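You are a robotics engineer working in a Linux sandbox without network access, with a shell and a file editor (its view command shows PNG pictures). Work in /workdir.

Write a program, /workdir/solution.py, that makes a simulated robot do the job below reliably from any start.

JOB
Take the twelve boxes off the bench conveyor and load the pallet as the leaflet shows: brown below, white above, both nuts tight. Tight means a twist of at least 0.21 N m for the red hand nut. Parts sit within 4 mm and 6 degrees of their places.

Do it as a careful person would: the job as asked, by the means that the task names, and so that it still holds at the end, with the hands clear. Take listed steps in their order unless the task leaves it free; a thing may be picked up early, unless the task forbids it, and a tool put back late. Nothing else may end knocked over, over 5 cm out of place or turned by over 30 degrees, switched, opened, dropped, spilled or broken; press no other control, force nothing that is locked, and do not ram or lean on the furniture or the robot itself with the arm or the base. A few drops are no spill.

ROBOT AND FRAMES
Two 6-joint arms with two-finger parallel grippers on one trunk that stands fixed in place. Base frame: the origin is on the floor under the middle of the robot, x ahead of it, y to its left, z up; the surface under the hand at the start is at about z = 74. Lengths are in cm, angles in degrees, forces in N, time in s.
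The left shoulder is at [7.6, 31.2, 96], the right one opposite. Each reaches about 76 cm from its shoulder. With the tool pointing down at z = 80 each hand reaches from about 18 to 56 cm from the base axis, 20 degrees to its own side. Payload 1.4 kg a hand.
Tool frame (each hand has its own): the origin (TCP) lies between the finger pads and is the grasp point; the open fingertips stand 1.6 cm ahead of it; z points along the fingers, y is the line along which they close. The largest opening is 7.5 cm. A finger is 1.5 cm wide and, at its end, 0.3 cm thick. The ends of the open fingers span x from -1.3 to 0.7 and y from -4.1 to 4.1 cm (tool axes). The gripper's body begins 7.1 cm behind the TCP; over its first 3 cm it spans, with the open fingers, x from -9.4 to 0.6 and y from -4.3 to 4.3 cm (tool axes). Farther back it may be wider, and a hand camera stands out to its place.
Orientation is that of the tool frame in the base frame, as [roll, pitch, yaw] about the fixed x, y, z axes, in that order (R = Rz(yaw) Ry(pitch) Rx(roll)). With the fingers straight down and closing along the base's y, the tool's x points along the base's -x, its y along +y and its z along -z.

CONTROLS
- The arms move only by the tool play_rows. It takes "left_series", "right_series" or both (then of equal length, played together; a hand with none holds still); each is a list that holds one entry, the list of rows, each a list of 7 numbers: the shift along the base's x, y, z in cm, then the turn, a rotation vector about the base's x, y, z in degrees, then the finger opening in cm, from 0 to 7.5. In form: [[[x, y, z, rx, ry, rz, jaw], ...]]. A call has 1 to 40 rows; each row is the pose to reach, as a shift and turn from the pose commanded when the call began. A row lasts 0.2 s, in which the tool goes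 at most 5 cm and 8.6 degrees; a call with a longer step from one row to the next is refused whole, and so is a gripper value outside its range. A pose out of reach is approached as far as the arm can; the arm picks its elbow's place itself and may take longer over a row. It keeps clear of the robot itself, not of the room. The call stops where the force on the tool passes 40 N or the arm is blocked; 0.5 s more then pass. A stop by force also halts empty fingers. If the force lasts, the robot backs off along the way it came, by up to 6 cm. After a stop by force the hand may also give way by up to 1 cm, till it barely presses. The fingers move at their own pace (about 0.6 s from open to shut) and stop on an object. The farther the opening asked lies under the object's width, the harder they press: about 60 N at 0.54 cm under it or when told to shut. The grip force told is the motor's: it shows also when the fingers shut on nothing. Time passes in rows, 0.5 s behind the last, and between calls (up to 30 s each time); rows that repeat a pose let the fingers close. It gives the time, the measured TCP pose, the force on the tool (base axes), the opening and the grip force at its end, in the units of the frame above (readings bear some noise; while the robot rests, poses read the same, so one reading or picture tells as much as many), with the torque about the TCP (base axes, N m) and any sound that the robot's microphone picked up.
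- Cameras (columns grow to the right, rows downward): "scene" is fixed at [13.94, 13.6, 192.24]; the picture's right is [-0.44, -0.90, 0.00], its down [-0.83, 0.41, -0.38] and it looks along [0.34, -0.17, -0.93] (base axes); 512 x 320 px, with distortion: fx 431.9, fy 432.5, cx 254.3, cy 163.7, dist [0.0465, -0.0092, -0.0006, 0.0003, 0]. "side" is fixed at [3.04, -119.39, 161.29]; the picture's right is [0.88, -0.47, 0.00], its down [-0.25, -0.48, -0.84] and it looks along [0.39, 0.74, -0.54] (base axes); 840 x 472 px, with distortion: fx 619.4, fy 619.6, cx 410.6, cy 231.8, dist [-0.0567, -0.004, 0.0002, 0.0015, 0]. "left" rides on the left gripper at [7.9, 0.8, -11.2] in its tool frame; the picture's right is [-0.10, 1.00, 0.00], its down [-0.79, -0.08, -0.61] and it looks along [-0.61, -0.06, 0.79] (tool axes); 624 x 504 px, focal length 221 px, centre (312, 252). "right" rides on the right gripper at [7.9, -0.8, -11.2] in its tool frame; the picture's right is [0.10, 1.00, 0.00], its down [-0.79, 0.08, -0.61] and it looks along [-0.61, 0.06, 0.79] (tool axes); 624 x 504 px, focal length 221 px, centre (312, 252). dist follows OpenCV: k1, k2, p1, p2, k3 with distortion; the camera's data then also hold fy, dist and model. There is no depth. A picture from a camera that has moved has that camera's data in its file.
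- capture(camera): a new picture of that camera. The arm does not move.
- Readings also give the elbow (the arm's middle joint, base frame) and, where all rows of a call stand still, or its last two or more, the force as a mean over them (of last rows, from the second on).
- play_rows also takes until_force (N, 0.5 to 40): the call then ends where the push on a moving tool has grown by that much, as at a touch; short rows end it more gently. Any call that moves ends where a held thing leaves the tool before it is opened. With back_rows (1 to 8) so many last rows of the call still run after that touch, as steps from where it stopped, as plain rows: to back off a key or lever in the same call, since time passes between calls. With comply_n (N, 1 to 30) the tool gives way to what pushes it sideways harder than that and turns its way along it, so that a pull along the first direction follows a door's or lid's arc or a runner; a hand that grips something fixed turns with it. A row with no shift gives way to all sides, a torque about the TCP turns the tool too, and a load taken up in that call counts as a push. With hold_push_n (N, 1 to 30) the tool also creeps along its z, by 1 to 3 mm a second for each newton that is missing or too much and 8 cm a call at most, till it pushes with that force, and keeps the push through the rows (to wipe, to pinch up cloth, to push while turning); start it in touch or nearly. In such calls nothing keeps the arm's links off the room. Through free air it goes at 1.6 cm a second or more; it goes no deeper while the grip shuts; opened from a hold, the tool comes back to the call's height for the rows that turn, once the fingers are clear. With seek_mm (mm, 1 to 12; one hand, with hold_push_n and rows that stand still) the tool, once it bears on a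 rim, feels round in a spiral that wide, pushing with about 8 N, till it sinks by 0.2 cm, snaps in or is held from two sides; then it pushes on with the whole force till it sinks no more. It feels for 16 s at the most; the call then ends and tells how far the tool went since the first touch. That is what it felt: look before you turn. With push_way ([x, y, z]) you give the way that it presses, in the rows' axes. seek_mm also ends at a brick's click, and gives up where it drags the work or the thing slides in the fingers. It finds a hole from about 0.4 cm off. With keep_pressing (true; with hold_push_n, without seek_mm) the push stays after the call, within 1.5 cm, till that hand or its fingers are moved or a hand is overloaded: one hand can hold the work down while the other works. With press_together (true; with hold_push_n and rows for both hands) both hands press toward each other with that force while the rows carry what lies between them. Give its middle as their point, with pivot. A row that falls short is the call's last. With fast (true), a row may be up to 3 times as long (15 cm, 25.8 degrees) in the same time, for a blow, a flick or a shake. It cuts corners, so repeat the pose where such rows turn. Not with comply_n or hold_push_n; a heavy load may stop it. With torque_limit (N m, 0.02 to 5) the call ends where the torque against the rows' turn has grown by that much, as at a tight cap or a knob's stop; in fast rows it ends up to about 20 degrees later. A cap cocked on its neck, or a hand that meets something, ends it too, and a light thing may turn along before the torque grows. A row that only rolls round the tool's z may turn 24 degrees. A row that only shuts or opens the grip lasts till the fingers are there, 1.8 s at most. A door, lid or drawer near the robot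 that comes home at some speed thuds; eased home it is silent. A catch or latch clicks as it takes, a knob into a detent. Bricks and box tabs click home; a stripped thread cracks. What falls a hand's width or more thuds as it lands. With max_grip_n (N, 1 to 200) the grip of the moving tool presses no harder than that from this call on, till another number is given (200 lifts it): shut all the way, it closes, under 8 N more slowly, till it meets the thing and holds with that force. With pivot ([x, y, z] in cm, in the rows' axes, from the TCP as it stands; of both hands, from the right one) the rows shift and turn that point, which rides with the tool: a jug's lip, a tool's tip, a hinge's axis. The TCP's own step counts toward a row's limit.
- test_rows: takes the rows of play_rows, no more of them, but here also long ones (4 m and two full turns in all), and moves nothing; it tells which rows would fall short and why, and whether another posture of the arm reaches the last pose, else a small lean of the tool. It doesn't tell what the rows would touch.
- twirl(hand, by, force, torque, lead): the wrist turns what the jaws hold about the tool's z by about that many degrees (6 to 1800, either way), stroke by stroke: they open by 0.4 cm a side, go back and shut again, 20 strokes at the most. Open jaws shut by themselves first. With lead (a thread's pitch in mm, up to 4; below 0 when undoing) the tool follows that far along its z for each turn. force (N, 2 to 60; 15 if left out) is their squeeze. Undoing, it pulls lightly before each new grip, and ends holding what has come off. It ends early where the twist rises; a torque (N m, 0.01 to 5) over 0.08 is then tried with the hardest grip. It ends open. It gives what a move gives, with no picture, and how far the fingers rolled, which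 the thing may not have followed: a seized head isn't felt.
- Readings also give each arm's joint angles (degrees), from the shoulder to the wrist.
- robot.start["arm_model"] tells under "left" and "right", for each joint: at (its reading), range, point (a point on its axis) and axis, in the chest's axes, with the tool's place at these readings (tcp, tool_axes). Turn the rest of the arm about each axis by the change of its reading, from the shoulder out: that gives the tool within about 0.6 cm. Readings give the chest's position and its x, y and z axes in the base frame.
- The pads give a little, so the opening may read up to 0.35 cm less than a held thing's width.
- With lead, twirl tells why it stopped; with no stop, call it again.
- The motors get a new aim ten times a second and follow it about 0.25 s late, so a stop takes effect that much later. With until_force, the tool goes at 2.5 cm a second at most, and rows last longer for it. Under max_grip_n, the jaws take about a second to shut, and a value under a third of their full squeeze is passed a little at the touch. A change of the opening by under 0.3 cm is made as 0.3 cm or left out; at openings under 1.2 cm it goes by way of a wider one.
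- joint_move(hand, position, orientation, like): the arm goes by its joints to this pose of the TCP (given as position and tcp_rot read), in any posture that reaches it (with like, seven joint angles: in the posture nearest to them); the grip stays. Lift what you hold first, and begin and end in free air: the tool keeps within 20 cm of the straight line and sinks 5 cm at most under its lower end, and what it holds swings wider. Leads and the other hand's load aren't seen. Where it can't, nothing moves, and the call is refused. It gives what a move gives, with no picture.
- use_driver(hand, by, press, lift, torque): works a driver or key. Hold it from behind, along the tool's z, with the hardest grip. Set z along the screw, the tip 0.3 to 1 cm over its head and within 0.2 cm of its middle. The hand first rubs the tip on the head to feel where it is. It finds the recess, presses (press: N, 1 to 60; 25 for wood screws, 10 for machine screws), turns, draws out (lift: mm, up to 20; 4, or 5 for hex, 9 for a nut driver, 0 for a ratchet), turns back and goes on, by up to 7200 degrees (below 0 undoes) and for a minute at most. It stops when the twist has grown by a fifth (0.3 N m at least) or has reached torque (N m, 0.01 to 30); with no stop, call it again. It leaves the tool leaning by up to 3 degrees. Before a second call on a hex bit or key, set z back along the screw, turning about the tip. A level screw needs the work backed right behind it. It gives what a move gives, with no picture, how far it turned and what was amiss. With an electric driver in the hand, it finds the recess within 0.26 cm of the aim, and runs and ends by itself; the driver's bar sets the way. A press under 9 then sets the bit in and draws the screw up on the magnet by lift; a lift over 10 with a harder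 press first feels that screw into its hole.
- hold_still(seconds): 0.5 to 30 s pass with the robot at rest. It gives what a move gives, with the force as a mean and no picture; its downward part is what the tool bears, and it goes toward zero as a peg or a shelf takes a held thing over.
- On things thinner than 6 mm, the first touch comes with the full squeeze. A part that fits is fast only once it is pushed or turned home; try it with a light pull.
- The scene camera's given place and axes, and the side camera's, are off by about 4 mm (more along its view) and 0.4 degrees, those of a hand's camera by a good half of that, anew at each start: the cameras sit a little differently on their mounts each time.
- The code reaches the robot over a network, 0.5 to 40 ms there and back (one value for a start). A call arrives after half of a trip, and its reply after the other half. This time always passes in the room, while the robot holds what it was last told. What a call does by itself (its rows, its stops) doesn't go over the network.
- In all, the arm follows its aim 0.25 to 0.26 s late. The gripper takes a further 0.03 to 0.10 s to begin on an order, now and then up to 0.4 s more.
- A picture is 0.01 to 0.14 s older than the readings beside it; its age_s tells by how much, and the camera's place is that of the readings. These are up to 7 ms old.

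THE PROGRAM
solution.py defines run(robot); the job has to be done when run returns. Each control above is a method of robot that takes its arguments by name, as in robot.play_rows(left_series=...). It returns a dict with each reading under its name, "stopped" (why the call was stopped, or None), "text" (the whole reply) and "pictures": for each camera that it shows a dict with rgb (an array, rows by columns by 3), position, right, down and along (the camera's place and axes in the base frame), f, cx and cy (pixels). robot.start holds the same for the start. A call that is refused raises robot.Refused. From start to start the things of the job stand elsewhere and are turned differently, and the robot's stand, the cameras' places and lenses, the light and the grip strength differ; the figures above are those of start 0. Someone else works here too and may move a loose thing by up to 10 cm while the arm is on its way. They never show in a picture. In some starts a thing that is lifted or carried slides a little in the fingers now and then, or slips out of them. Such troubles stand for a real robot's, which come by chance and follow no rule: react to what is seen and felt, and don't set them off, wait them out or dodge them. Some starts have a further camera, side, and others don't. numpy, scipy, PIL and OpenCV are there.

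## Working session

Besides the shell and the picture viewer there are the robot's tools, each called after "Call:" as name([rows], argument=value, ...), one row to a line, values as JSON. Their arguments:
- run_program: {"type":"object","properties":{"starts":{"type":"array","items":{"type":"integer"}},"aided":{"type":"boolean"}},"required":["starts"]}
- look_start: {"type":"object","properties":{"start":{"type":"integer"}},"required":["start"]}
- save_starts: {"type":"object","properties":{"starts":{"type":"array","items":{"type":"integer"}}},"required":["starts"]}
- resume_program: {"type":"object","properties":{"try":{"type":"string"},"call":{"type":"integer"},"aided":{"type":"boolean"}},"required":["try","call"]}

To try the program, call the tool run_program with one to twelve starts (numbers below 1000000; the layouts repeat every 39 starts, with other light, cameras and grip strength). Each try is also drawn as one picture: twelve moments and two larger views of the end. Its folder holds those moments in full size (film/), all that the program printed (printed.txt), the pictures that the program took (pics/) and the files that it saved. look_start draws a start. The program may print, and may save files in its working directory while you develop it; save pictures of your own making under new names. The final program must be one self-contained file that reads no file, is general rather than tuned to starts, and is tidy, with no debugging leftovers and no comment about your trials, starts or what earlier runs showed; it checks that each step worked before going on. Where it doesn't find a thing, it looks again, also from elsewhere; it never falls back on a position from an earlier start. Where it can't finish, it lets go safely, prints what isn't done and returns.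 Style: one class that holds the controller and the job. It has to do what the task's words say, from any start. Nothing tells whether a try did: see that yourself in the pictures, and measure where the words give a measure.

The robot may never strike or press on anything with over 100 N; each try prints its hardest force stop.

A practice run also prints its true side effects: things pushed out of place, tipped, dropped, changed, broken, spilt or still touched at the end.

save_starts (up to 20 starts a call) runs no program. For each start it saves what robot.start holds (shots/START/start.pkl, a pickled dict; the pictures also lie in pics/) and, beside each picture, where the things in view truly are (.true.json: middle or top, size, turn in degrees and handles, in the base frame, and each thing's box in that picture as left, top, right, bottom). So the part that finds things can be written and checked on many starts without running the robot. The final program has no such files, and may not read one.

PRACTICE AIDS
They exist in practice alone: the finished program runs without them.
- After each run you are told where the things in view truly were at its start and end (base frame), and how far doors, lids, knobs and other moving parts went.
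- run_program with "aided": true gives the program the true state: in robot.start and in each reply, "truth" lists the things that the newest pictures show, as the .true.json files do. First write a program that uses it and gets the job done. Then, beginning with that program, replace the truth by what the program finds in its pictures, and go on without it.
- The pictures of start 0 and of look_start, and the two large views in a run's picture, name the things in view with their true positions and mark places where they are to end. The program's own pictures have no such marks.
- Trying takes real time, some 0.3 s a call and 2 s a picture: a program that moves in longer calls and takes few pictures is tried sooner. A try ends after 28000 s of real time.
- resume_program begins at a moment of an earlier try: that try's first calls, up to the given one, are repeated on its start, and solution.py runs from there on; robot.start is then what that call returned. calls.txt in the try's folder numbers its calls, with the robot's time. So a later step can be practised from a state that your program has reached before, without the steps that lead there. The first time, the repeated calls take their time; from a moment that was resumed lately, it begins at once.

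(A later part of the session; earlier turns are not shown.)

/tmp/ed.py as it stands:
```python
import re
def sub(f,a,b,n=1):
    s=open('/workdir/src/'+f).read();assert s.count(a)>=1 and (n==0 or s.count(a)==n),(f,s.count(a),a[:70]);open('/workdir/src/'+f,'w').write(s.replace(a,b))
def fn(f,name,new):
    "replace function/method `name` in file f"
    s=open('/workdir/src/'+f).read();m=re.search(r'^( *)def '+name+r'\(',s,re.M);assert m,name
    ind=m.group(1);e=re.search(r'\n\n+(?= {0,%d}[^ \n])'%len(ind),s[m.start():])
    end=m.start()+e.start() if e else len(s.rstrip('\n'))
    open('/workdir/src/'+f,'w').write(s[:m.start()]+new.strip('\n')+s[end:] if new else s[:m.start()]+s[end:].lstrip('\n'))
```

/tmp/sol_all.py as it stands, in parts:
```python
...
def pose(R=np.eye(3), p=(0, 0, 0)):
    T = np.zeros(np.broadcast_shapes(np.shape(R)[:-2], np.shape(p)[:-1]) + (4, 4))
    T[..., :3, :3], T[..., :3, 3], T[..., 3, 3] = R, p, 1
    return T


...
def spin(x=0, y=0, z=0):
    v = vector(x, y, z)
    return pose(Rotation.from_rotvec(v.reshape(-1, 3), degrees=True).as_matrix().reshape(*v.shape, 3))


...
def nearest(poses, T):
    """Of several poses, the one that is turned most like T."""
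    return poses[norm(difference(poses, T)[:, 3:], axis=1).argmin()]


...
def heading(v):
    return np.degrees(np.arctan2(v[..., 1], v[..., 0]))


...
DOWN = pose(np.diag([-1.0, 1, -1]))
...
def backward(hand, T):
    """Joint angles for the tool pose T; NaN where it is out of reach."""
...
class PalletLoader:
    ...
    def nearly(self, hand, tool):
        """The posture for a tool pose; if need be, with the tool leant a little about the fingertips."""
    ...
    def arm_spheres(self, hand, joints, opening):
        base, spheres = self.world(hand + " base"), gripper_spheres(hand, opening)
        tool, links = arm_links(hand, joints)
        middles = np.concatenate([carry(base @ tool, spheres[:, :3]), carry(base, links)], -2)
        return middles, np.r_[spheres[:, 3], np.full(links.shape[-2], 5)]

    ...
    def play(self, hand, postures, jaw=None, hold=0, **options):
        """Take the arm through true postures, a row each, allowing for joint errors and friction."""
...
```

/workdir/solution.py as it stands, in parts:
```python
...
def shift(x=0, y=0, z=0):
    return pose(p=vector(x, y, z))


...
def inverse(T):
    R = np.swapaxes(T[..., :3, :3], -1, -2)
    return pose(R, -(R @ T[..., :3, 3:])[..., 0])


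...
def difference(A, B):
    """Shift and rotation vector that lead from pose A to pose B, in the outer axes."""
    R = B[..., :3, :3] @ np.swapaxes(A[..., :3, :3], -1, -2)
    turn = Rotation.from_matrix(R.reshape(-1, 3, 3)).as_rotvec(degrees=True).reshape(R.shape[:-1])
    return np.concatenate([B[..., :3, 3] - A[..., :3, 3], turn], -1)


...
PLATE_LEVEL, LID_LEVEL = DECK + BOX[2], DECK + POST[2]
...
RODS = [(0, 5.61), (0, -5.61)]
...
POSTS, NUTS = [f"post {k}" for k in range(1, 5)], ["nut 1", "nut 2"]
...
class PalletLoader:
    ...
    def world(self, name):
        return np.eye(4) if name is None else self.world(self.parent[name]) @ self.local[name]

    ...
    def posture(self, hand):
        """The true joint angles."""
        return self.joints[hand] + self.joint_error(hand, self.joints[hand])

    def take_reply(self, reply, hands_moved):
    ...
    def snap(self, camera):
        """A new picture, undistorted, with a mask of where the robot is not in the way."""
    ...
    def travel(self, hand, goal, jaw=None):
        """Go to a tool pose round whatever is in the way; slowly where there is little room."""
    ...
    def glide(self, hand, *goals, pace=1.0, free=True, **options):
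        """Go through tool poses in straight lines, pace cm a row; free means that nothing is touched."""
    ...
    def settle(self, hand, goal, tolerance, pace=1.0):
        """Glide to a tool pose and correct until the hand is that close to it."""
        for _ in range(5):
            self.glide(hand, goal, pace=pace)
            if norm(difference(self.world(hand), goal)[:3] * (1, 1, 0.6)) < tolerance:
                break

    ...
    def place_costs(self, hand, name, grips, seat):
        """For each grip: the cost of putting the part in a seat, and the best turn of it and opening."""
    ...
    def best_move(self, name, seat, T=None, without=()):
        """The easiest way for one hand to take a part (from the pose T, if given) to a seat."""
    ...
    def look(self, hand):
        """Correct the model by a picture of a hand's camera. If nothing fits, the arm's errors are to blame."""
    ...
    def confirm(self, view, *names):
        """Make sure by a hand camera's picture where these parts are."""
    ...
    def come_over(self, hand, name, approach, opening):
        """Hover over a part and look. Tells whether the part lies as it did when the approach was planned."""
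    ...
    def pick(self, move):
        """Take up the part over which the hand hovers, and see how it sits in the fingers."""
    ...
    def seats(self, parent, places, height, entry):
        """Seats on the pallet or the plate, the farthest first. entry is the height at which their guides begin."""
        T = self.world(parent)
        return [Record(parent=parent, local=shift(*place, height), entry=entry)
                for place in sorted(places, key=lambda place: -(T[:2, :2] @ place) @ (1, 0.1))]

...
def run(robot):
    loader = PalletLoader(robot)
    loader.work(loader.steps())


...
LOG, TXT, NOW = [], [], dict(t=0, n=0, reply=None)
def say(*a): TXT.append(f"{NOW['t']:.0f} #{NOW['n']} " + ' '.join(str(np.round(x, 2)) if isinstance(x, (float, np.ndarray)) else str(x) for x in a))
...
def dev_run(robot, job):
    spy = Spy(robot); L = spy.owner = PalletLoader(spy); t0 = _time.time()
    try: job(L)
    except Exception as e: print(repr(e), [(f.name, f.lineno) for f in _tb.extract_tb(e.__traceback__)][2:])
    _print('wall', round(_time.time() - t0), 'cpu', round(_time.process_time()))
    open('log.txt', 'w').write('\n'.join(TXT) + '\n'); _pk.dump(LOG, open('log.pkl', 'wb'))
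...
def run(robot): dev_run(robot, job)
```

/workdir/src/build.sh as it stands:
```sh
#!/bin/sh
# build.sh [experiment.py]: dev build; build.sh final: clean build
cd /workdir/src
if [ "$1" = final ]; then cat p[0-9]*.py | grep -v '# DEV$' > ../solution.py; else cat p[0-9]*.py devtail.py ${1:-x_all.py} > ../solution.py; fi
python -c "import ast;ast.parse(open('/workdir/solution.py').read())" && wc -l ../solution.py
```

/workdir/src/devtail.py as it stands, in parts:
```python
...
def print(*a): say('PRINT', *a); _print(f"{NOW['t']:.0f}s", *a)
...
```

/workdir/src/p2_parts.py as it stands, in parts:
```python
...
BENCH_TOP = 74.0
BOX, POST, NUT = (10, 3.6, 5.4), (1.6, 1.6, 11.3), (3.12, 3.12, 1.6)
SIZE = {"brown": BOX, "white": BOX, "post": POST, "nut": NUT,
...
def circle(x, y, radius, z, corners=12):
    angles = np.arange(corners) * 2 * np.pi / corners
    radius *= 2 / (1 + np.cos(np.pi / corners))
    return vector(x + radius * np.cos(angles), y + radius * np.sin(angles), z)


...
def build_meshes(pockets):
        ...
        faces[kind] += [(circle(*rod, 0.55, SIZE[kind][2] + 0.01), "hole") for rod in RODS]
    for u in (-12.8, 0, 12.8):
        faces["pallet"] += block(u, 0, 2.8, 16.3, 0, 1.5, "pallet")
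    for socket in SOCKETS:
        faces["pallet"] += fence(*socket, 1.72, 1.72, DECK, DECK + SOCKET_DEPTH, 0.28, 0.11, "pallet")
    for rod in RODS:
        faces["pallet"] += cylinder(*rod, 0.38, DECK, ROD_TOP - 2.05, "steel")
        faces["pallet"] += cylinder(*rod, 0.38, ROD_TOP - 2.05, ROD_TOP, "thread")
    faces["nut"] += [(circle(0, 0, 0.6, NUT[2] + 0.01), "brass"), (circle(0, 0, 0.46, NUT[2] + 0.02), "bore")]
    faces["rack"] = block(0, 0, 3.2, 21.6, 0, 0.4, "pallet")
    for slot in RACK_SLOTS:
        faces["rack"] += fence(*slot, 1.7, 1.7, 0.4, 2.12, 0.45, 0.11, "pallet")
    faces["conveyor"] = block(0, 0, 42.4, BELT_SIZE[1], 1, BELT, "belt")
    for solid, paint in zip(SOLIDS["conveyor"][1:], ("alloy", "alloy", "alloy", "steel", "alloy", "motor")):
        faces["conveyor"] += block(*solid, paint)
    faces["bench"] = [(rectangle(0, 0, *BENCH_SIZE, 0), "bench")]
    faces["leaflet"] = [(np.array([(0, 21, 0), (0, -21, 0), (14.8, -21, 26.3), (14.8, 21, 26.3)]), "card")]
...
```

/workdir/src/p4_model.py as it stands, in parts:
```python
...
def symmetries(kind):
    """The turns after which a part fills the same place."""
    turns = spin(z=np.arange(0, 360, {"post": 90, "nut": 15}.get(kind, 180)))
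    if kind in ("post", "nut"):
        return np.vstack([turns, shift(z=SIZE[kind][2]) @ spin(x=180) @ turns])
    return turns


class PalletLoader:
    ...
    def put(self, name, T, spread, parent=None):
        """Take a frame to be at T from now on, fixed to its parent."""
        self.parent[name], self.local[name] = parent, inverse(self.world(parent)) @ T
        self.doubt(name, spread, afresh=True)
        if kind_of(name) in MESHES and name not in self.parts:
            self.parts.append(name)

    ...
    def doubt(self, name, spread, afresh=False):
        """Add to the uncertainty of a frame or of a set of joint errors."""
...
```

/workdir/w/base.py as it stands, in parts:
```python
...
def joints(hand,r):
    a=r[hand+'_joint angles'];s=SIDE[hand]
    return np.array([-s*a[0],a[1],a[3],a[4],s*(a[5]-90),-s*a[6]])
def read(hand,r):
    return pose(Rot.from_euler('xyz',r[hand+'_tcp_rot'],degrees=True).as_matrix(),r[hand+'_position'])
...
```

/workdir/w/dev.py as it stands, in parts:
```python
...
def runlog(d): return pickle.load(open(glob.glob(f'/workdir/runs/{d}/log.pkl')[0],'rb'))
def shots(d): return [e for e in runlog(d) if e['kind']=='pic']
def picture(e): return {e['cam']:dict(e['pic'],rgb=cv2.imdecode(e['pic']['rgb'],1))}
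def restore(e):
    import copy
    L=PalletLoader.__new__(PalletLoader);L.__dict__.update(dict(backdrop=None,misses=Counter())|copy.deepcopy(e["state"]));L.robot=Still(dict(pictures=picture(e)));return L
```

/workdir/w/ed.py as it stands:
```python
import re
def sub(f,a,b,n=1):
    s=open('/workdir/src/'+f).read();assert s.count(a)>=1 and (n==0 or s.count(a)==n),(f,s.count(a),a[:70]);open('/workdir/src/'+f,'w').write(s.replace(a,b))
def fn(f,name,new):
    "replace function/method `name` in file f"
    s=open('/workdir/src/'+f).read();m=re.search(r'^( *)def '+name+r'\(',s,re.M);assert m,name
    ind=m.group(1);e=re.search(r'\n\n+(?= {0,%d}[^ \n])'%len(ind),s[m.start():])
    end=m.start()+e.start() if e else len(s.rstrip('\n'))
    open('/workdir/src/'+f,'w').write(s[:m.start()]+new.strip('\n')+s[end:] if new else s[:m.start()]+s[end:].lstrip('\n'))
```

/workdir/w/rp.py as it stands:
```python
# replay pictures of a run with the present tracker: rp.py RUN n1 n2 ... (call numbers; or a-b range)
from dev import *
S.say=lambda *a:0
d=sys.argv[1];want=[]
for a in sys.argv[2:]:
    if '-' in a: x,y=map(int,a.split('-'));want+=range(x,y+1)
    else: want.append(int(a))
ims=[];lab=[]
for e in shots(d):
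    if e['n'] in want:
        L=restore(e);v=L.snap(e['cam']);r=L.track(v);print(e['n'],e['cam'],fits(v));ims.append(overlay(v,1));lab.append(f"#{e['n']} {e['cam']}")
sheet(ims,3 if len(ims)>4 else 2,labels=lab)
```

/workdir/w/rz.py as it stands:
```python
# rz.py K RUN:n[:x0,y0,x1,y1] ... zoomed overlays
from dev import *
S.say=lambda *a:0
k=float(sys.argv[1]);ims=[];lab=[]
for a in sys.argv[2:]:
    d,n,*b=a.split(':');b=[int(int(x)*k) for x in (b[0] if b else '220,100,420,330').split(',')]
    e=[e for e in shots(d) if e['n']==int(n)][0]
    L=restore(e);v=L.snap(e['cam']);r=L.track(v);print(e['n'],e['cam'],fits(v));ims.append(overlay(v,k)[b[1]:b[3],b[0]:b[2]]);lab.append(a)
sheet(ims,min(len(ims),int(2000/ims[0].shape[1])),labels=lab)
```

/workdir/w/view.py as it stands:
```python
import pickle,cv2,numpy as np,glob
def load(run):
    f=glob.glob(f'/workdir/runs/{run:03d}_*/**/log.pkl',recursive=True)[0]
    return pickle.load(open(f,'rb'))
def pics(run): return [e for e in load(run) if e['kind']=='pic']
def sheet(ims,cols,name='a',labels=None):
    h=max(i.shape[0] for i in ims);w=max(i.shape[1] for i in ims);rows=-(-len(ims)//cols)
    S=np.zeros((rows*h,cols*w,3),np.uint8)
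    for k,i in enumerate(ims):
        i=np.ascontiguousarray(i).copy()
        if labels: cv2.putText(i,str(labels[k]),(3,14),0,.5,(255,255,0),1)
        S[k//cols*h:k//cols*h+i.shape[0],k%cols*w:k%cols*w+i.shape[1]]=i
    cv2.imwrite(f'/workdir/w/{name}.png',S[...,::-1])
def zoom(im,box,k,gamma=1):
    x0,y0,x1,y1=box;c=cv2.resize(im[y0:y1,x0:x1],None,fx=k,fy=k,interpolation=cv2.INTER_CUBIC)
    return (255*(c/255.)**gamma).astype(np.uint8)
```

```bash
cd /workdir/w; ./lg 016_start10 400 170 | sed -n '/DONE load the white/,$p' | grep -v 'at grip\|closed\|settled'; echo; python rp.py 016_start4 347 362 395 404
```

```text
648 #329 DONE load the white boxes
648 #329 MOVE left post 1 [33.25 -2.7] -> pallet [-12.94 6.61] cost 5.65 grip [. .59 10.14] [. -.74 -.67] pitch .0 open 3.8
660 #333 look {'post 1': [84, .67]} bad ['w3']
664 #337 look {'post 1': [71, .52]} bad []
664 #337 REFIT post 1 .69 [-.02 -. -.01 .22 -.1 -.25]
664 #337 lifted 1.52 in hand [-.13 .05 -.13 .03 -1.74 .45] trim [.04 -.06 -.04 -.37 -.17 -.01]
664 #337 PRINT Trouble: post 1 cannot be placed as it is held
684 #347 MOVE left post 2 [33.25 -7.93] -> pallet [-12.94 6.61] cost 5.56 grip [. .59 10.14] [. -.74 -.67] pitch .0 open 3.8
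691 #349 look {'post 2': [85, .68]} bad ['w1']
695 #353 look {'post 2': [71, .7]} bad ['w1', 'w3']
695 #353 lifted 1.52 in hand [-.05 -. -.19 .08 -1.82 -.07] trim [.05 -.09 -.06 -.35 -.1 -.01]
695 #353 PRINT Trouble: post 2 cannot be placed as it is held
714 #363 MOVE left post 1 [40.08 .01] -> pallet [-12.94 6.61] cost 5.55 grip [. .59 10.14] [. -.74 -.67] pitch .0 open 3.8
719 #365 look {'post 1': [97, .36]} bad ['w1', 'w5']
719 #365 round post 1 2 [.79 .76 .75] .47 [-.02 .01 1. 39.87 .2 74.3]
719 #365 round post 1 2 [.8 .76 .76] .43 [-.02 .01 1. 39.88 .2 74.3]
719 #365 round post 1 5 [.8 .79 .79] .48 [. .01 1. 39.89 .2 74.27]
719 #365 REFIT post 1 .48 [-.07 .03 -. .43 .98 .93]
728 #369 look {'post 1': [71, .74]} bad ['plate', 'w3', 'b3']
728 #369 lifted 1.52 in hand [-.03 . -.11 -.1 -1.12 .11] trim [-.04 -.08 -.06 -.14 .01 .09]
728 #369 PRINT Trouble: post 1 cannot be placed as it is held
748 #382 MOVE left post 1 [41.77 10.16] -> pallet [-12.94 6.61] cost 5.48 grip [. .59 10.14] [. -.74 -.67] pitch .0 open 3.8
753 #384 look {'post 1': [112, .52]} bad ['plate', 'b6']
758 #388 look {'post 1': [69, .62]} bad ['b6']
758 #388 lifted 1.52 in hand [-.09 .02 -.1 -.15 .51 .17] trim [-.05 -.07 -.03 -.11 .23 .05]
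758 #388 place 1.32 [. . . . . 90.] 3.72
762 #390 look {'post 1': [72, .61], 'pallet': [615, .4]} bad ['plate', 'b6', 'b2']
762 #390 hover [.24 -.14 3.26 -1.02 -.58 .04] slid [.02 .01 -.03 .01 -.96 .]
766 #393 down [-.02 .05 .27 .06 -.14 .04]
767 #394 home [-.02 -.07 -.01 -.54 -.2 .22]
770 #398 look {'post 1': [87, .67]} bad ['plate', 'b6', 'b2']
770 #398 sits True [.07 .14 .07 .42 .02 .64]
770 #398 MOVE right post 2 [29.13 -6.41] -> pallet [12.94 6.61] cost 14.95 grip [. -.22 11.17] [. .28 -.96] pitch .0 open 3.8
782 #402 look {'post 2': [57, .73]} bad ['plate', 'b5', 'w2']
787 #406 look {'post 2': [42, .41]} bad ['plate', 'pallet', 'b5', 'w2']
787 #406 REFIT post 2 .36 [.13 .13 -.33 1.25 -.81 -.71]
787 #406 lifted 1.52 in hand [-.14 -.09 .3 .09 -2.66 .65] trim [.08 .08 -.15 -.03 .02 -.05]
787 #406 place 12.25 [. . . . . .] 2.12
796 #408 look {'post 2': [51, .38], 'pallet': [241, .38]} bad ['plate', 'b4', 'w4']
796 #408 REFIT post 2 .39 [.01 -. -.04 -.1 .44 -.17]
796 #408 hover [-.21 .03 3.1 -.2 3.64 -.51] slid [.08 .01 -.18 .23 3.36 .09]
803 #411 down [.16 -.01 .73 -.13 -.2 .09]
804 #412 home [.15 -.04 -.25 -.22 -.39 .07]
807 #416 look {'post 2': [60, .59]} bad ['plate', 'b4']
807 #416 sits True [.14 .05 -.05 .24 -.44 .49]
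807 #416 MOVE right post 3 [33.25 -13.12] -> pallet [-12.94 -6.61] cost 1.45 grip [. . 10.4] [. . -1.] pitch .0 open 3.8
812 #418 look {'post 3': [46, .73]} bad []
817 #422 look {'post 3': [26, .44]} bad []
817 #422 REFIT post 3 .44 [-. -.02 .07 .23 .24 .]
817 #422 lifted 1.52 in hand [-. .01 -.08 -.5 -.38 -.01] trim [.01 -.07 -.18 .13 .05 -.09]
817 #422 place 1.0 [. . . . . 90.] 3.72
826 #424 look {'post 3': [11, .41]} bad []
826 #424 REFIT post 3 .47 [.01 -.23 -.46 -3.77 -.57 -.04]
826 #424 hover [-.02 -.32 2.59 -3.88 -.56 .05] slid [.2 . .52 .4 3.68 -.]
832 #426 down [.08 .06 1.07 .17 -.4 -.06]
833 #427 home [.06 .07 .97 .5 -.75 -.09]
837 #431 look {'post 3': [23, .73]} bad ['plate']
837 #431 sits True [-.01 -.03 -.01 .02 -.03 -.13]
837 #431 MOVE right post 4 [33.25 -18.33] -> pallet [12.94 -6.61] cost 1.49 grip [. . 10.4] [. . -1.] pitch .0 open 3.8
839 #433 look {'post 4': [41, .72]} bad []
844 #437 look {'post 4': [27, .65]} bad []
844 #437 lifted 1.52 in hand [.05 -.1 -.09 -.04 -.41 -.16] trim [-.04 -.03 -.35 .14 . -.1]
844 #437 place 1.16 [. . . -. -. -90.] 3.72
852 #439 look {'post 4': [11, -1], 'pallet': [18, .46]} bad ['plate']
852 #439 hover [.1 -.2 3.19 -.26 -.15 .01] slid [-.01 . . .01 -.03 .]
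854 #441 down [.05 .02 .66 .1 -.12 .04]
855 #442 home [.09 -.04 .03 .1 -.22 .05]
858 #446 look {'post 4': [24, .67]} bad ['plate']
858 #446 sits True [-.02 .02 -.02 .01 .11 -.21]
862 #448 look {'post 1': [33, .64], 'post 3': [68, .73], 'post 4': [47, .74]} bad ['plate']
862 #448 DONE set the corner posts
862 #448 MOVE right lid [55.83 -51.26] -> pallet [. .] cost 5.26 grip [.33 . 2.43] [-.41 . -.91] pitch .0 open 3.4
866 #450 look {'lid': [283, .7]} bad []
872 #455 look {'lid': [216, .6]} bad []
872 #455 lifted 1.36 in hand [-. -.04 -.09 -.14 .3 -.13] trim [-.03 -.75 -.88 -.04 -.41 .02]
872 #455 place .94 [. . . . . .] 3.56
882 #457 look {'lid': [219, .63]} bad []
882 #457 hover [.17 -.58 3.58 -2.25 -.3 .28] slid [-.02 . -.01 .24 .06 -.]
885 #459 down [.03 -.08 1.33 -.13 -.51 .]
886 #460 home [-. .07 .13 .46 -.12 -.33]
889 #464 look {'lid': [256, .57]} bad []
889 #464 sits True [-.02 .02 .13 .15 -.12 -.13]
893 #466 look {'lid': [380, .68]} bad ['plate', 'w4']
893 #466 DONE lay the lid on
893 #466 HAUL right [5.29 1. . . -. .] cost 10.56 [2.04 -9.76 4.41] [.22 .84 -.5] [-.45 -.37 -.81] 1.3
898 #468 look {'pallet': [561, .26]} bad ['pallet', 'plate', 'post 4', 'w6', 'w4', 'b2', 'b6']
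901 #470 haul .1 [-.05 -.11 -.09 -.18 -.07 -.21] trim [-.07 -.09 -.11 -.32 .19 -.1] .0
902 #471 haul .2 [-.41 -.17 -.05 -.68 .34 -.06] trim [-.28 -.01 -.44 -.59 .5 -.15] .0
902 #472 haul .3 [-.85 -.34 -.21 -1.59 1.12 .42] trim [-.74 .17 -1.53 -1.27 .79 -.03] .0
903 #473 haul .4 [-1.26 -.52 -.44 -2.57 1.92 .31] trim [-1.63 .29 -2.76 -3.01 1.64 .01] .0
904 #474 haul .5 [-.48 -.99 -.51 -2.3 1.99 -1.27] trim [-1.34 .12 -2.65 -5.71 2.41 -.05] .0
904 #475 haul .6 [-.95 -1.02 -.45 -2.35 1.9 -1.09] trim [-1.34 .18 -3.31 -8. 3.5 -.24] .0
905 #476 haul .7 [-.27 -1.16 -.51 -1.73 .79 -1.51] trim [-.65 -.63 -3.43 -8.15 4.47 -.1] .0
906 #477 haul .8 [-.74 -1.09 -.4 -2.06 1.33 -1.41] trim [-.52 -.67 -3.98 -9.6 5.7 -.19] .0
907 #478 haul .9 [-1.19 -1.27 -.47 -2.58 1.64 -1.49] trim [-.54 -.62 -5. -11.2 7.34 -.37] .0
908 #479 haul 1.0 [.51 -.18 -.44 1.07 .44 -.05] trim [.44 -1.24 -4.48 -11.09 5.98 -.44] .0
908 #480 haul 1.0 [.38 .35 -.24 .94 -.13 .49] trim [.52 -1.77 -3.99 -10.63 5.15 -.47] .0
909 #481 haul 1.0 [.41 .71 .09 1.3 -.26 .8] trim [.46 -1.78 -3.32 -10.64 4.2 -.63] .0
920 #487 hauled [4.75 1.01 . -. -. 3.42]
920 #487 DONE put the pallet back
921 #488 DONE clear the hands

347 right white6:215/.65/.97 white5:210/.65/.98 white1:202/.57/.97 plate:142/.06/.04 lid:86/.53/1.00 nut2:39/.62/.94 post4:10/.22/.72 pallet:7/.67/.89
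362 right rack:444/.63/.92 white2:259/.46/.96 plate:238/.19/.13 white3:216/.72/1.00 white4:212/.54/.98 post2:82/.66/.89 post1:51/.68/.97 post3:9/.44/.75 conveyor:423/.50/.84
395 right rack:411/.72/.86 lid:210/.63/1.00 nut2:40/.72/.92 nut1:33/.74/.98 conveyor:44/.45/.58
404 right lid:357/.68/1.00 plate:348/.21/.45 pallet:332/.55/.86 brown6:28/.56/.99 white3:26/.43/.98 white1:25/.30/.98 brown1:20/.41/1.00 post3:7/.50/.93 conveyor:506/.72/.71
```

```bash
cd /workdir/w; ./lg 016_start59 600 170 | sed -n '/DONE load the white/,$p' | grep -v 'closed\|settled' | head -60
```

```text
498 #255 DONE load the white boxes
498 #255 MOVE left post 1 [25.43 2.57] -> pallet [12.94 -6.61] cost 2.72 grip [.22 . 10.37] [-.28 . -.96] pitch .0 open 3.8
509 #259 look {'post 1': [30, .54]} bad []
510 #260 at grip [-.04 .05 .06 -. -.03 -.18]
513 #263 look {'post 1': [14, .48]} bad []
513 #263 REFIT post 1 .44 [.03 -.14 -.03 -1.61 -2.32 .26]
513 #263 lifted 1.52 in hand [-.02 -.18 -.06 1.4 -2.42 .09] trim [.01 -.25 .2 -.13 -.05 -.09]
513 #263 place 1.48 [. . . . . .] 3.72
522 #265 look {'post 1': [14, -1], 'pallet': [85, .41]} bad ['plate']
522 #265 hover [-.3 .39 3.05 .08 .25 -.02] slid [-.04 . -.02 .03 -.05 .]
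524 #267 down [.26 .02 .84 -.05 -.33 .07]
525 #268 home [.2 -.12 -.06 -.25 -.38 .08]
528 #272 look {'post 1': [26, .64]} bad ['plate', 'w3']
528 #272 sits True [-.02 -.04 -.02 .14 .23 .5]
528 #272 MOVE right post 3 [25.6 -7.85] -> pallet [-12.94 -6.61] cost 2.19 grip [. . 10.4] [. . -1.] pitch .0 open 3.8
539 #276 look {'post 3': [49, .66]} bad []
541 #277 at grip [.11 .1 .08 .19 -.13 -.06]
544 #280 look {'post 3': [33, .5]} bad []
544 #280 REFIT post 3 .41 [-.15 -.06 .42 -1.15 3.87 .22]
544 #280 lifted 1.52 in hand [.01 -.07 -.33 1.49 4.33 -.39] trim [-.04 .02 -.48 .38 -.11 -.06]
544 #280 place 12.1 [. . . . . 180.] 3.72
554 #282 look {'post 3': [9, -1]} bad ['plate']
554 #282 hover [.01 -.53 3.18 -.13 .29 -.08] slid [.01 . .01 .07 .1 -.01]
557 #284 down [.12 -. 1.12 .36 -.38 -.15]
558 #285 home [.12 .14 .38 .35 -.69 .07]
561 #289 look {'post 3': [28, .71]} bad ['plate']
561 #289 sits True [.08 -.01 -. .14 -.45 .69]
561 #289 MOVE right post 4 [25.69 -13.05] -> pallet [12.94 6.61] cost 2.1 grip [. -.11 10.39] [. .14 -.99] pitch .0 open 3.8
568 #291 look {'post 4': [51, .71]} bad []
570 #292 at grip [.08 .12 -.06 -.02 .05 .23]
573 #295 look {'post 4': [38, .41]} bad []
573 #295 REFIT post 4 .41 [.05 -.17 .38 -2.15 -.34 -1.39]
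573 #295 lifted 1.52 in hand [.19 -.07 -.51 .42 -.15 1.34] trim [.18 -.27 -.03 .14 .05 .25]
573 #295 place 1.15 [. . . -. -. -90.] 3.72
581 #297 look {'post 4': [19, -1]} bad ['plate']
581 #297 hover [-.4 .06 2.97 -.16 .29 -.42] slid [. -. . .01 . -.]
584 #300 down [-.06 .08 2.09 .53 -.45 .16]
588 #301 wiggled [-.12 .15 2.05 .42 -.56 -.04]
589 #303 look {'post 4': [10, -1]} bad ['plate']
589 #303 hover [-.27 .14 2.37 .13 .14 .34] slid [-. -. -.01 -. -.02 -.]
591 #305 down [.21 .23 2.1 .76 -.84 -.03]
595 #306 wiggled [.24 .25 2.1 1.05 -.44 -.18]
596 #308 look {'post 4': [7, -1]} bad ['plate']
596 #308 hover [-.06 .05 2.19 -.02 .22 -.18] slid [-. . -. -. -. .]
599 #311 down [.1 .01 2.07 .53 -.59 -.28]
603 #312 wiggled [.12 .01 2.08 .92 -.7 -.29]
604 #314 look {'post 4': [7, -1]} bad ['plate']
604 #314 hover [-.08 -.15 2.16 -.06 .11 -.08] slid [-. -. -. -. -. .]
606 #316 down [.19 .16 2.11 .67 -.52 .03]
610 #317 wiggled [.31 .12 2.15 .86 -.61 -.29]
611 #319 look {'post 4': [8, -1]} bad ['plate']
611 #319 hover [-.1 -.04 2.21 -.11 .05 -.28] slid [-. . -. . . .01]
614 #322 down [. .04 2.09 .74 -.54 -.29]
617 #323 wiggled [.09 .13 2.13 .62 -.62 .21]
618 #325 look {'post 4': [10, -1]} bad ['plate']
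618 #325 hover [-.24 -.02 2.34 -.09 .29 .15] slid [-. .01 -. -. -.01 .]
621 #327 down [. .14 2.1 .55 -.7 .28]
624 #328 wiggled [.06 .09 2.06 .44 -.81 .06]
625 #330 look {'post 4': [12, -1]} bad ['plate']
625 #330 hover [-.02 -.06 3.07 .13 -.59 -.] slid [.02 -. -.01 . -. -.]
```

View /workdir/w/a.png

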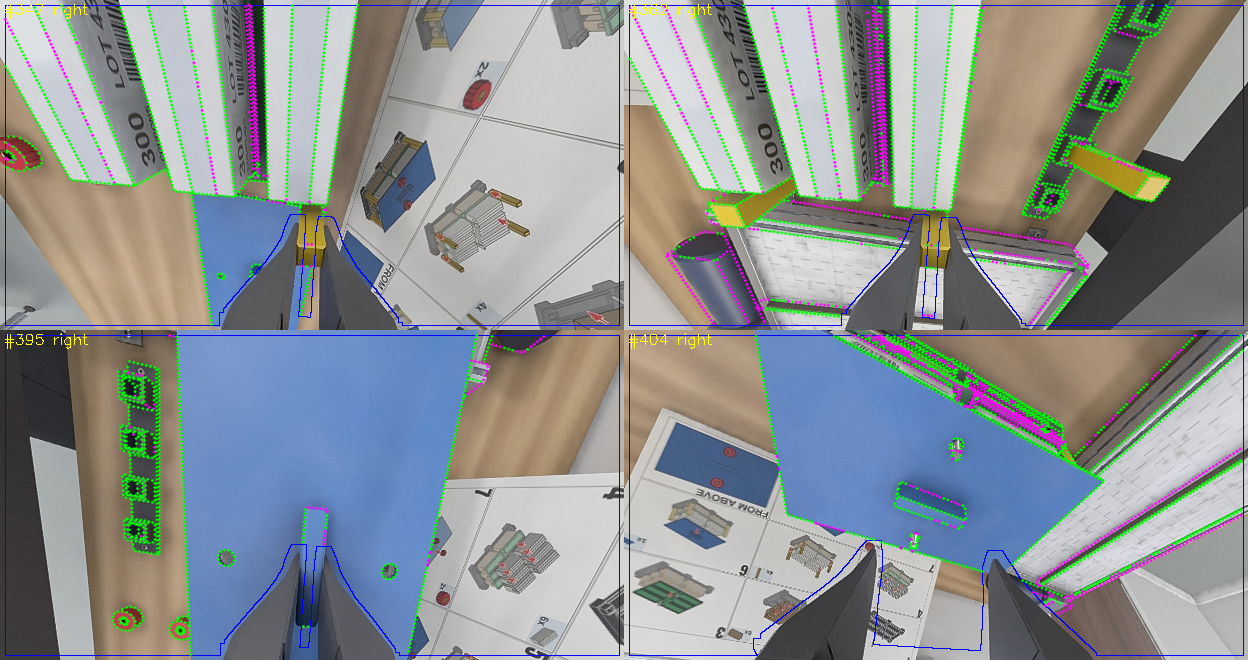

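```bash
cd /workdir/w; tail -4 ../runs/016_start4/calls.txt; cat > mkres.py <<'E'
# mkres.py RUN n experiment.py : build a solution that starts from the model state at picture n of RUN
from dev import *
import base64,zlib,os
d,n,x=sys.argv[1],int(sys.argv[2]),sys.argv[3]
e=[e for e in shots(d) if e['n']==n][0];st=dict(e['state'])
if st.get('backdrop') is not None: st['backdrop']=cv2.imencode('.jpg',st['backdrop'].clip(0,255).astype(np.uint8),[cv2.IMWRITE_JPEG_QUALITY,97])[1]
C=st.pop('covariance');w,V=np.linalg.eigh(C);st['root']=np.linalg.cholesky(V*w.clip(1e-9)@V.T).astype(np.float32)
blob=base64.b85encode(zlib.compress(pickle.dumps(st),9)).decode()
open('/workdir/src/_res.py','w').write(f'''
def resume(L):
    import base64,zlib
    st=_pk.loads(zlib.decompress(base64.b85decode({blob!r})));R=st.pop('root').astype(float);st['covariance']=R@R.T
    if st.get('backdrop') is not None: st['backdrop']=cv2.imdecode(st['backdrop'],1).astype(np.float32)
    L.__dict__.update(st);NOW['n']={n}
'''+open('/workdir/src/'+x).read()+'\ndef run(robot): dev_run(robot, lambda L:(resume(L),job(L)))\n')
os.system('/workdir/src/build.sh _res.py; ls -la /workdir/solution.py')
E
cat > ../src/x3.py <<'E'
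def job(L):
    global TILTS
    TILTS = np.array([0])
    seat = L.seats("pallet", RODS, LID_LEVEL + 0.48, 1.72)[1]
    move = min([L.best_move(n, seat) for n in NUTS], key=lambda m: m.cost)
    hand, name = move.hand, move.name
    say(move.cost, hand, name, move.grip[:3, 3])
    if not L.come_over(hand, name, move.approach, move.opening): say('moved')
    L.pick(move)
    held = Record(tools=inverse(L.local[name])[None], width=np.array([L.opening[hand]]))
    (cost,), (turn,), (opening,) = L.place_costs(hand, name, held, seat)
    aim = lambda h, x=0, y=0: shift(x, y, h) @ L.world(seat.parent) @ seat.local @ turn @ inverse(L.local[name])
    offset = lambda: difference(L.world(seat.parent) @ seat.local @ turn, L.world(name))
    L.travel(hand, aim(seat.entry + 1.5)); L.confirm(L.look(hand), name); say('hover', offset(), L.posture(hand))
    L.settle(hand, aim(seat.entry + .5), .1); L.confirm(L.look(hand), name); say('settled', offset())
    L.settle(hand, aim(seat.entry + .3), .08); say('settled', offset())
    for h in (0, -.3, -.6, -.9):
        L.glide(hand, aim(seat.entry + h), pace=.3, free=False, hold=1); say('down', h, offset(), np.array(NOW['reply'][hand + '_wrist_force']))
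    L.look(hand); say(offset())
    for k in range(8):
        lag = difference(L.reading[hand], L.command[hand])
        r = L.robot.twirl(hand=hand, by=360 if k < 2 else 1080, force=15, torque=0.3, lead=1.25); L.take_reply(r, [hand])
        say('twirl', offset(), L.posture(hand), L.opening[hand], np.array(r[hand + '_wrist_force']), np.array(r[hand + '_torque']), r['stopped'], [k for k in r if not k.startswith(('left', 'right', 'chest'))])
        L.snap(hand)
        if r['stopped']: break
E
python mkres.py 016_start4 408 x3.py
```

```text
405 721.1 s hold_still
406 725.4 s play_rows
407 726.2 s joint_move
408 726.2 s capture
1757 ../solution.py
-rw-r--r-- 1 agent agent 306703 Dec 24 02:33 /workdir/solution.py
```

Call:
resume_program(try="016_start4", call=407, aided=true)

```text
start 4: the program ran to its end; ended at 810 s after 24 calls; force stops 0; side effects: pal nut is still touched; picture: runs/017_start4/film.png
truly, at the start (base frame, cm): transit pallet middle [45.4, -15.4, 81.8], turned -85.0 degrees; brown coupon box middle [23.1, 23.7, 81.7], turned -92.0 degrees; white coupon box middle [29.3, 22.9, 81.7], turned -93.0 degrees; white coupon box middle [35.1, 23.1, 81.7], turned -89.0 degrees; brown coupon box middle [41.9, 23.0, 81.7], turned -97.0 degrees; white coupon box middle [47.9, 23.1, 81.7], turned -89.0 degrees; brown coupon box middle [54.3, 22.8, 81.7], turned -91.0 degrees; white coupon box middle [22.6, 11.7, 81.7], turned -88.0 degrees; brown coupon box middle [28.7, 11.2, 81.7], turned -89.0 degrees; brown coupon box middle [35.0, 10.8, 81.7], turned -93.0 degrees; white coupon box middle [42.2, 10.8, 81.7], turned -97.0 degrees; brown coupon box middle [47.9, 11.2, 81.7], turned -90.0 degrees; white coupon box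 middle [53.4, 11.2, 81.7], turned -93.0 degrees; layer plate middle [28.0, -50.1, 75.8], turned -87.0 degrees; corner post middle [24.0, -2.7, 80.2], turned -90.0 degrees; corner post middle [24.0, -7.9, 80.2], turned -90.0 degrees
truly, at the end (base frame, cm): transit pallet middle [45.4, -15.3, 81.8], turned -85.0 degrees; brown coupon box middle [39.4, -9.6, 78.9], turned -85.0 degrees; white coupon box middle [39.3, -9.5, 84.7], turned -85.0 degrees; white coupon box middle [51.5, -20.9, 84.7], turned -85.0 degrees; brown coupon box middle [40.4, -22.0, 78.9], turned -85.0 degrees; white coupon box middle [44.9, -9.1, 84.7], turned -85.0 degrees; brown coupon box middle [45.0, -9.3, 78.9], turned -85.0 degrees; white coupon box middle [40.2, -21.8, 84.7], turned -85.0 degrees; brown coupon box middle [51.6, -20.8, 78.9], turned -85.0 degrees; brown coupon box middle [50.5, -8.8, 78.9], turned -85.0 degrees; white coupon box middle [50.5, -8.6, 84.7], turned -85.0 degrees; brown coupon box middle [46.0, -21.4, 78.9], turned -85.0 degrees; white coupon box middle [46.0, -21.4, 84.7], turned -85.0 degrees; layer plate middle [45.3, -15.2, 83.4], turned -85.0 degrees; corner post middle [50.9, -1.9, 81.9], turned -85.0 degrees; corner post middle [39.9, -28.7, 81.9], turned -175.0 degrees
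wall 120 cpu 14
```

```bash
cd /workdir/w; ./lg 017_start4 60 400; python - <<'E'
from dev import *
sh=shots('017_start4');print([e['n'] for e in sh])
sheet([cv2.resize(picture(e)[e['cam']]['rgb'][130:330,212:412],None,fx=2,fy=2,interpolation=cv2.INTER_CUBIC) for e in sh],4,labels=[str(e['n']) for e in sh])
E
```

```text
726 #408 11.44 right nut 2 [. . 1.92]
729 #409 ROBOT ["right hand out of reach, approached as far as the arm can: row 13 (row 13: the arm would meet the robot's body; short by .9 cm and 1.0 degrees)"]
729 #410 look {'nut 2': [61, .47]} bad ['plate']
729 #410 round nut 2 2 [.76 .76 .27] .46 [-.01 .01 1. 21.9 -30.94 74.16]
729 #410 round nut 2 2 [.76 .75 .27] .46 [-.01 .01 1. 21.9 -30.94 74.15]
729 #410 round nut 2 3 [.75 .75 .75] .51 [.07 . 1. 21.86 -31. 73.98]
729 #410 REFIT nut 2 .51 [-.05 -.08 -.18 -.28 3.71 2.81]
734 #411 at grip [-.21 .03 .22 .14 .01 -.07]
736 #413 closed 2.76 35.7
737 #415 look {'nut 2': [45, .28]} bad ['nut 2']
737 #415 REFIT nut 2 .36 [.01 .06 -.05 -3.46 -2.74 .38]
737 #415 lifted 2.74 in hand [.06 .04 .05 -.76 -4.32 -.15] trim [2.02 1.06 .91 -1.44 -.13 1.48]
746 #417 look {'nut 2': [46, .37]} bad []
746 #417 REFIT nut 2 .45 [-.03 -.02 .05 -.39 1.73 .73]
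746 #417 hover [-.43 .68 2.66 -.58 2.7 .48] [32.26 26.12 86.89 69.21 -3.39 -77.54]
752 #422 look {'nut 2': [46, .41]} bad []
752 #422 REFIT nut 2 .46 [.04 -.01 .02 -.32 -1.34 -.18]
752 #422 settled [.03 .07 2.28 -.1 -2.25 -.12]
758 #425 settled [.06 -.04 2. -.03 -.23 -.05]
759 #426 down 0 [.02 .14 1.79 .28 -.22 .06] [-.4 -.1 .5]
760 #427 down -.3 [.07 .06 1.53 .11 -.07 -.05] [.2 . .3]
762 #428 down -.6 [.02 .07 1.38 .11 -.07 -.06] [.7 .3 1.]
763 #429 down -.9 [.05 . 1.08 .14 -.16 -.05] [-1. .2 1.]
763 #430 [-.07 .15 1.11 .36 -.32 .15]
810 #431 ROBOT ['fingers rolled: 190.0', 'strokes: 2', 'stopped: the grip shut on nothing']
810 #431 twirl [-.57 -.35 -.09 -1.11 8.52 150.] [17.9 19.78 101.04 61.2 -2.43 118.38] 4.06 [-.3 -.7 1.9] [.06 .09 .13] the grip shut on nothing ['stopped', 'text', 'time', 'fingers rolled', 'strokes', 'truth', 'pictures']
[410, 415, 417, 422, 430, 432]
```

View /workdir/w/a.png

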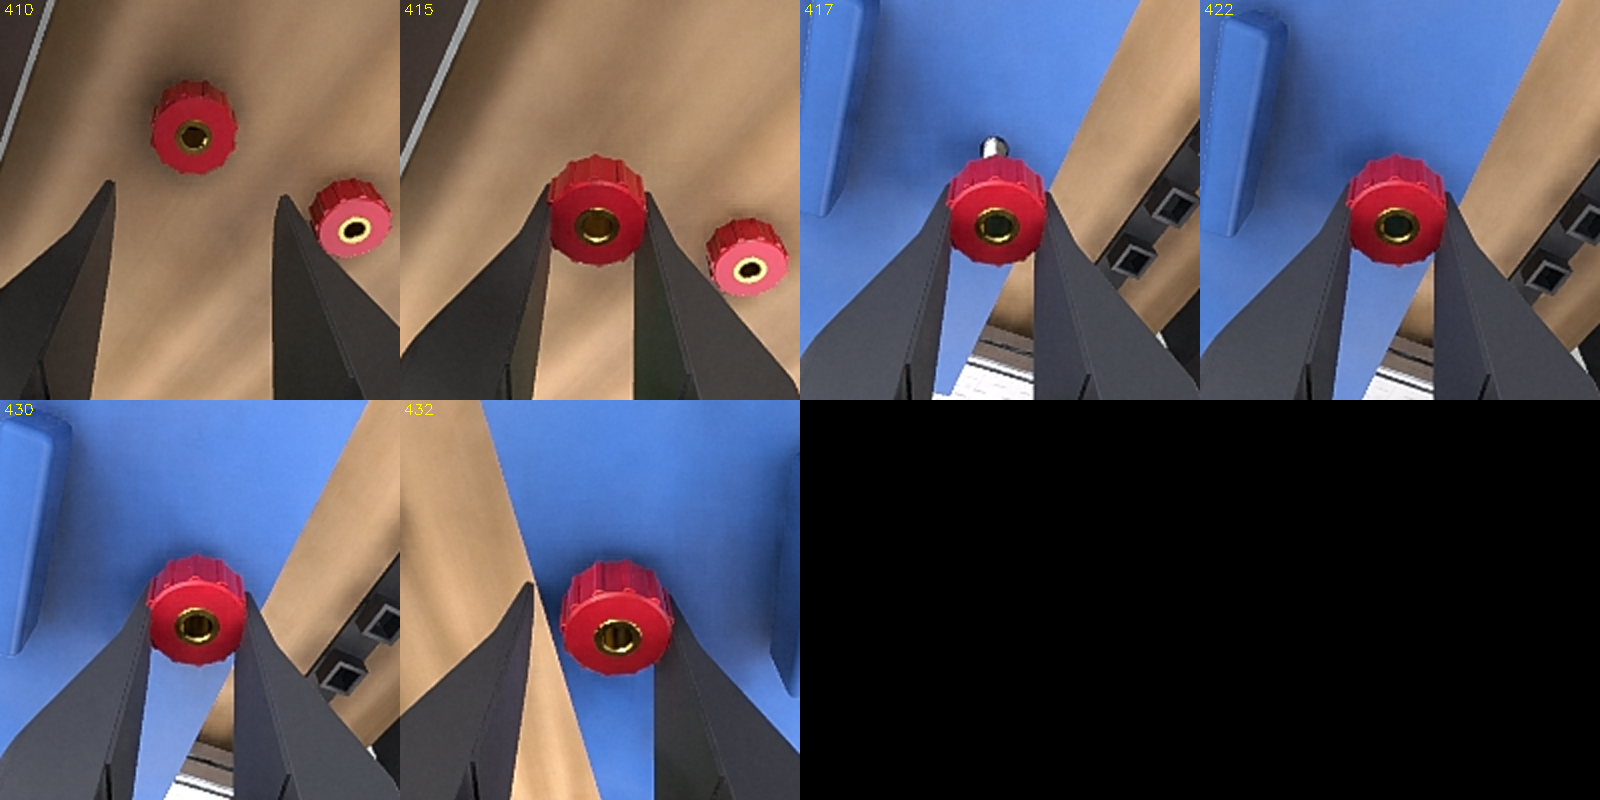

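```bash
cd /workdir/w; python rz.py 5 017_start4:410:260,160,360,270 017_start4:415:260,185,360,295 017_start4:417:260,185,360,295 017_start4:430:260,185,360,295 | cut -c1-200; python - <<'E'
from dev import *
lg=runlog('017_start4')
for e in lg:
    if e['kind']=='move' and e['n'] in (409,411): print(e['reply']['right_position'],e['reply']['right_tcp_rot'],e['reply']['right_joint angles'],e['reply']['right_elbow'])
e=[e for e in lg if e['n']==410][0];L=restore(e);print(L.posture('right'),L.world('right'),L.world('right base')[:3,3],L.command['right'])
m,r=L.arm_spheres('right',L.posture('right'),5);print(m[m[:,0].argsort()[:6]],r[m[:,0].argsort()[:6]])
E
```

```text
410 right pallet:285/.51/.86 rack:90/.68/.98 brown6:71/.70/.58 plate:62/.29/.57 nut2:61/.47/.84 post2:51/.51/.63 nut1:36/.66/.94
415 right pallet:264/.49/.86 rack:208/.70/.94 brown6:63/.73/.57 nut2:45/.28/.60 nut1:43/.65/.95 post2:14/.50/.69
417 right lid:285/.64/.99 rack:212/.71/.93 nut1:58/.67/.96 nut2:46/.37/.56 pallet:19/.47/1.00 conveyor:123/.52/.92
430 right lid:287/.69/.99 rack:216/.70/.91 nut1:62/.63/.97 nut2:46/.42/.60 pallet:19/.45/1.00 conveyor:86/.46/.92
[22.09, -32.38, 80.04] [-178.5, -0.8, 115.8] [-18.9, 1.1, 0.0, 149.4, 31.1, 90.5, 45.2] [8.39, -30.79, 122.41]
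[21.49, -31.62, 75.98] [-174.8, -2.6, 119.2] [-15.5, 13.8, 0.0, 150.4, 21.3, 91.8, 45.2] [13.98, -32.19, 121.6]
[-19.12   1.16 150.28  29.42  -0.07  46.46] [[ -0.41   0.91   0.    22.39]
 [  0.91   0.41   0.01 -31.68]
 [  0.     0.    -1.    80.11]
 [  0.     0.     0.     1.  ]] [1.4  0.73 0.06] [[ -0.45   0.89  -0.04  21.56]
 [  0.89   0.45   0.   -31.6 ]
 [  0.02  -0.03  -1.    79.49]
 [  0.     0.     0.     1.  ]]
[[  7.77 -30.2  109.32]
 [  7.78 -30.26 115.92]
 [  7.8  -30.32 122.52]
 [ 11.07 -31.42 118.84]
 [ 14.34 -32.52 115.16]
 [ 17.62 -33.62 111.48]] [5. 5. 5. 5. 5. 5.]
```

View /workdir/w/a.png

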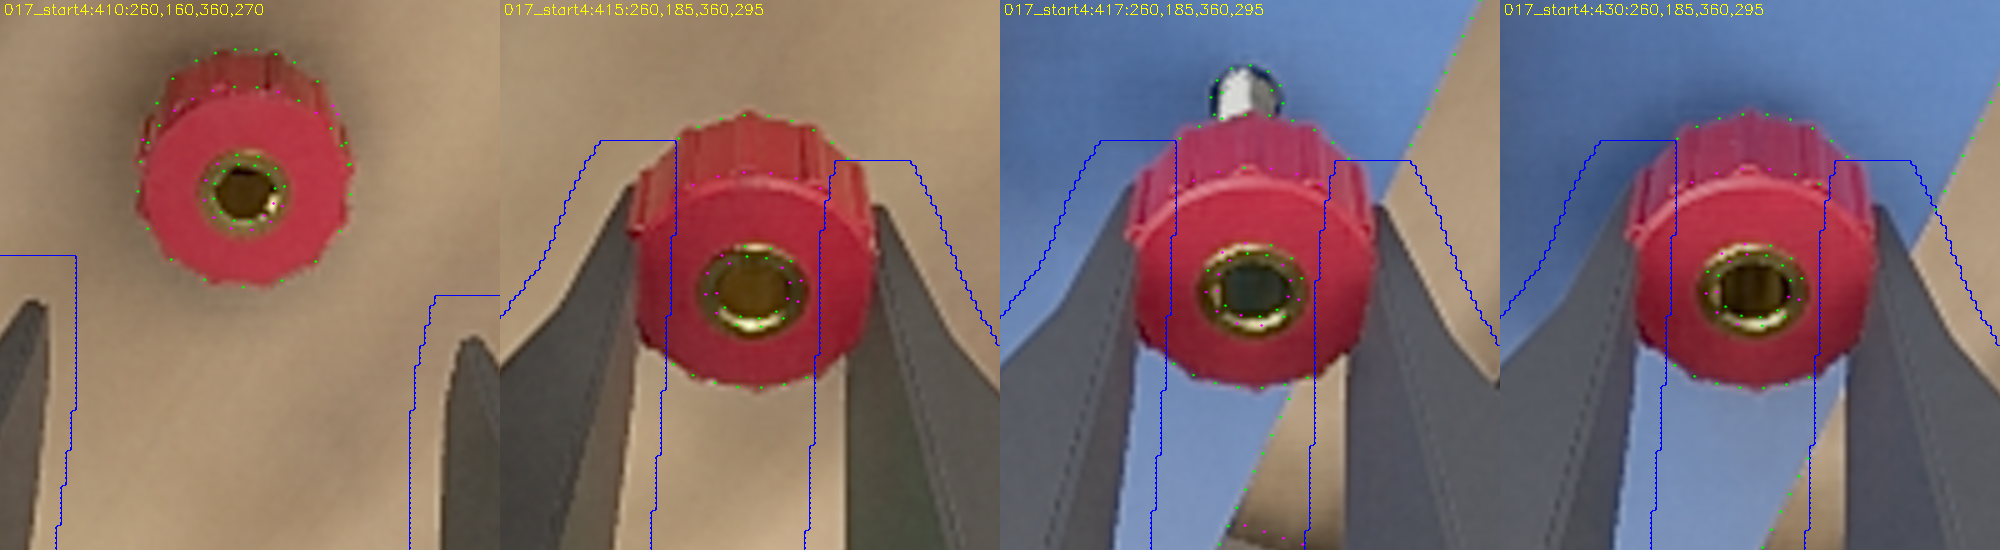

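```bash
cd /workdir/w; tail -5 ../runs/017_start4/calls.txt; python - <<'E'
from ed import *
sub('p2_parts.py','(3.12, 3.12, 1.6)','(3, 3, 1.6)')
sub('p2_parts.py','circle(0, 0, 0.6, NUT[2] + 0.01), "brass"), (circle(0, 0, 0.46,','circle(0, 0, 0.66, NUT[2] + 0.01), "brass"), (circle(0, 0, 0.42,')
E
python rz.py 5 017_start4:410:260,160,360,270 017_start4:415:260,185,360,295 017_start4:417:260,185,360,295 017_start4:430:260,185,360,295 | cut -c1-200
cat > ../src/x3.py <<'E'
def job(L):
    seat = L.seats("pallet", RODS, LID_LEVEL + 0.48, 1.72)[1]
    hand, name = 'right', 'nut 2'
    S = L.world(seat.parent) @ seat.local
    offset = lambda: difference(nearest(S @ symmetries('nut'), L.world(name)), L.world(name))
    def rep(tag):
        r = NOW['reply']
        say(tag, offset()[:5], 'lag', backward(hand, L.command[hand]) - L.joints[hand], 'F', np.array(r[hand + '_wrist_force']), 'T', np.array(r[hand + '_torque']), L.opening[hand], r[hand + '_gripper_force'])
    T0 = L.world(hand)
    for h in (.3, .6, .9, 1.2, 1.5):
        L.glide(hand, shift(z=-h) @ T0, pace=.3, free=False, hold=1); rep('down')
    L.glide(hand, L.world(hand), free=False, hold=1)
    L.glide(hand, L.world(hand), jaw=5, free=False, hold=4)
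    L.put(name, L.world(name), (.2, .2, .4, 3, 3, 3), 'pallet'); L.look(hand); rep('free')
    yaw0 = heading(L.world(hand)[:3, 0])
    for k in range(14):
        S = L.world(seat.parent) @ seat.local; h = offset()[2]
        tool = lambda a, dz=0: pose(p=S[:3, 3]) @ shift(z=h + 0.3 + 1.62 + dz) @ spin(z=yaw0 + 180 - a) @ DOWN
        L.settle(hand, tool(0), .15)
        L.play(hand, L.posture(hand), jaw=0, hold=7, max_grip_n=20); rep('shut')
        try:
            L.play(hand, [L.nearly(hand, tool(a, -.3)) for a in np.linspace(0, 168, 22)], hold=1, torque_limit=.3)
        except RuntimeError as e: say(e)
        rep('turned'); say('   at', difference(tool(168), L.world(hand)))
        L.glide(hand, L.world(hand), jaw=5, free=False, hold=3)
        L.play(hand, [L.nearly(hand, tool(a)) for a in np.linspace(168 - difference(tool(168), L.world(hand))[5], 0, 22)], hold=1)
        L.doubt(name, (.05, .05, .2, 1, 1, 0)); v = L.look(hand); rep(f'free {k} {v.verdicts.get(name, 0):.2f}')
E
python mkres.py 017_start4 430 x3.py
```

```text
427 761.6 s play_rows
428 762.7 s play_rows
429 762.7 s capture
430 810.2 s twirl
431 810.3 s capture
410 right pallet:285/.50/.86 rack:88/.67/.98 brown6:71/.70/.58 plate:62/.30/.57 nut2:57/.54/.81 post2:51/.51/.63 nut1:38/.66/.92
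415 right pallet:264/.49/.86 rack:207/.70/.94 brown6:63/.73/.57 nut1:47/.60/.92 nut2:46/.21/.56 post2:14/.50/.69
417 right lid:286/.65/.99 rack:212/.71/.93 nut1:55/.64/.95 nut2:44/.36/.53 pallet:21/.46/1.00 conveyor:123/.53/.93
430 right lid:287/.69/.99 rack:217/.70/.91 nut1:62/.60/.96 nut2:45/.36/.57 pallet:19/.45/1.00 conveyor:86/.46/.92
1759 ../solution.py
-rw-r--r-- 1 agent agent 307173 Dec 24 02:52 /workdir/solution.py
```

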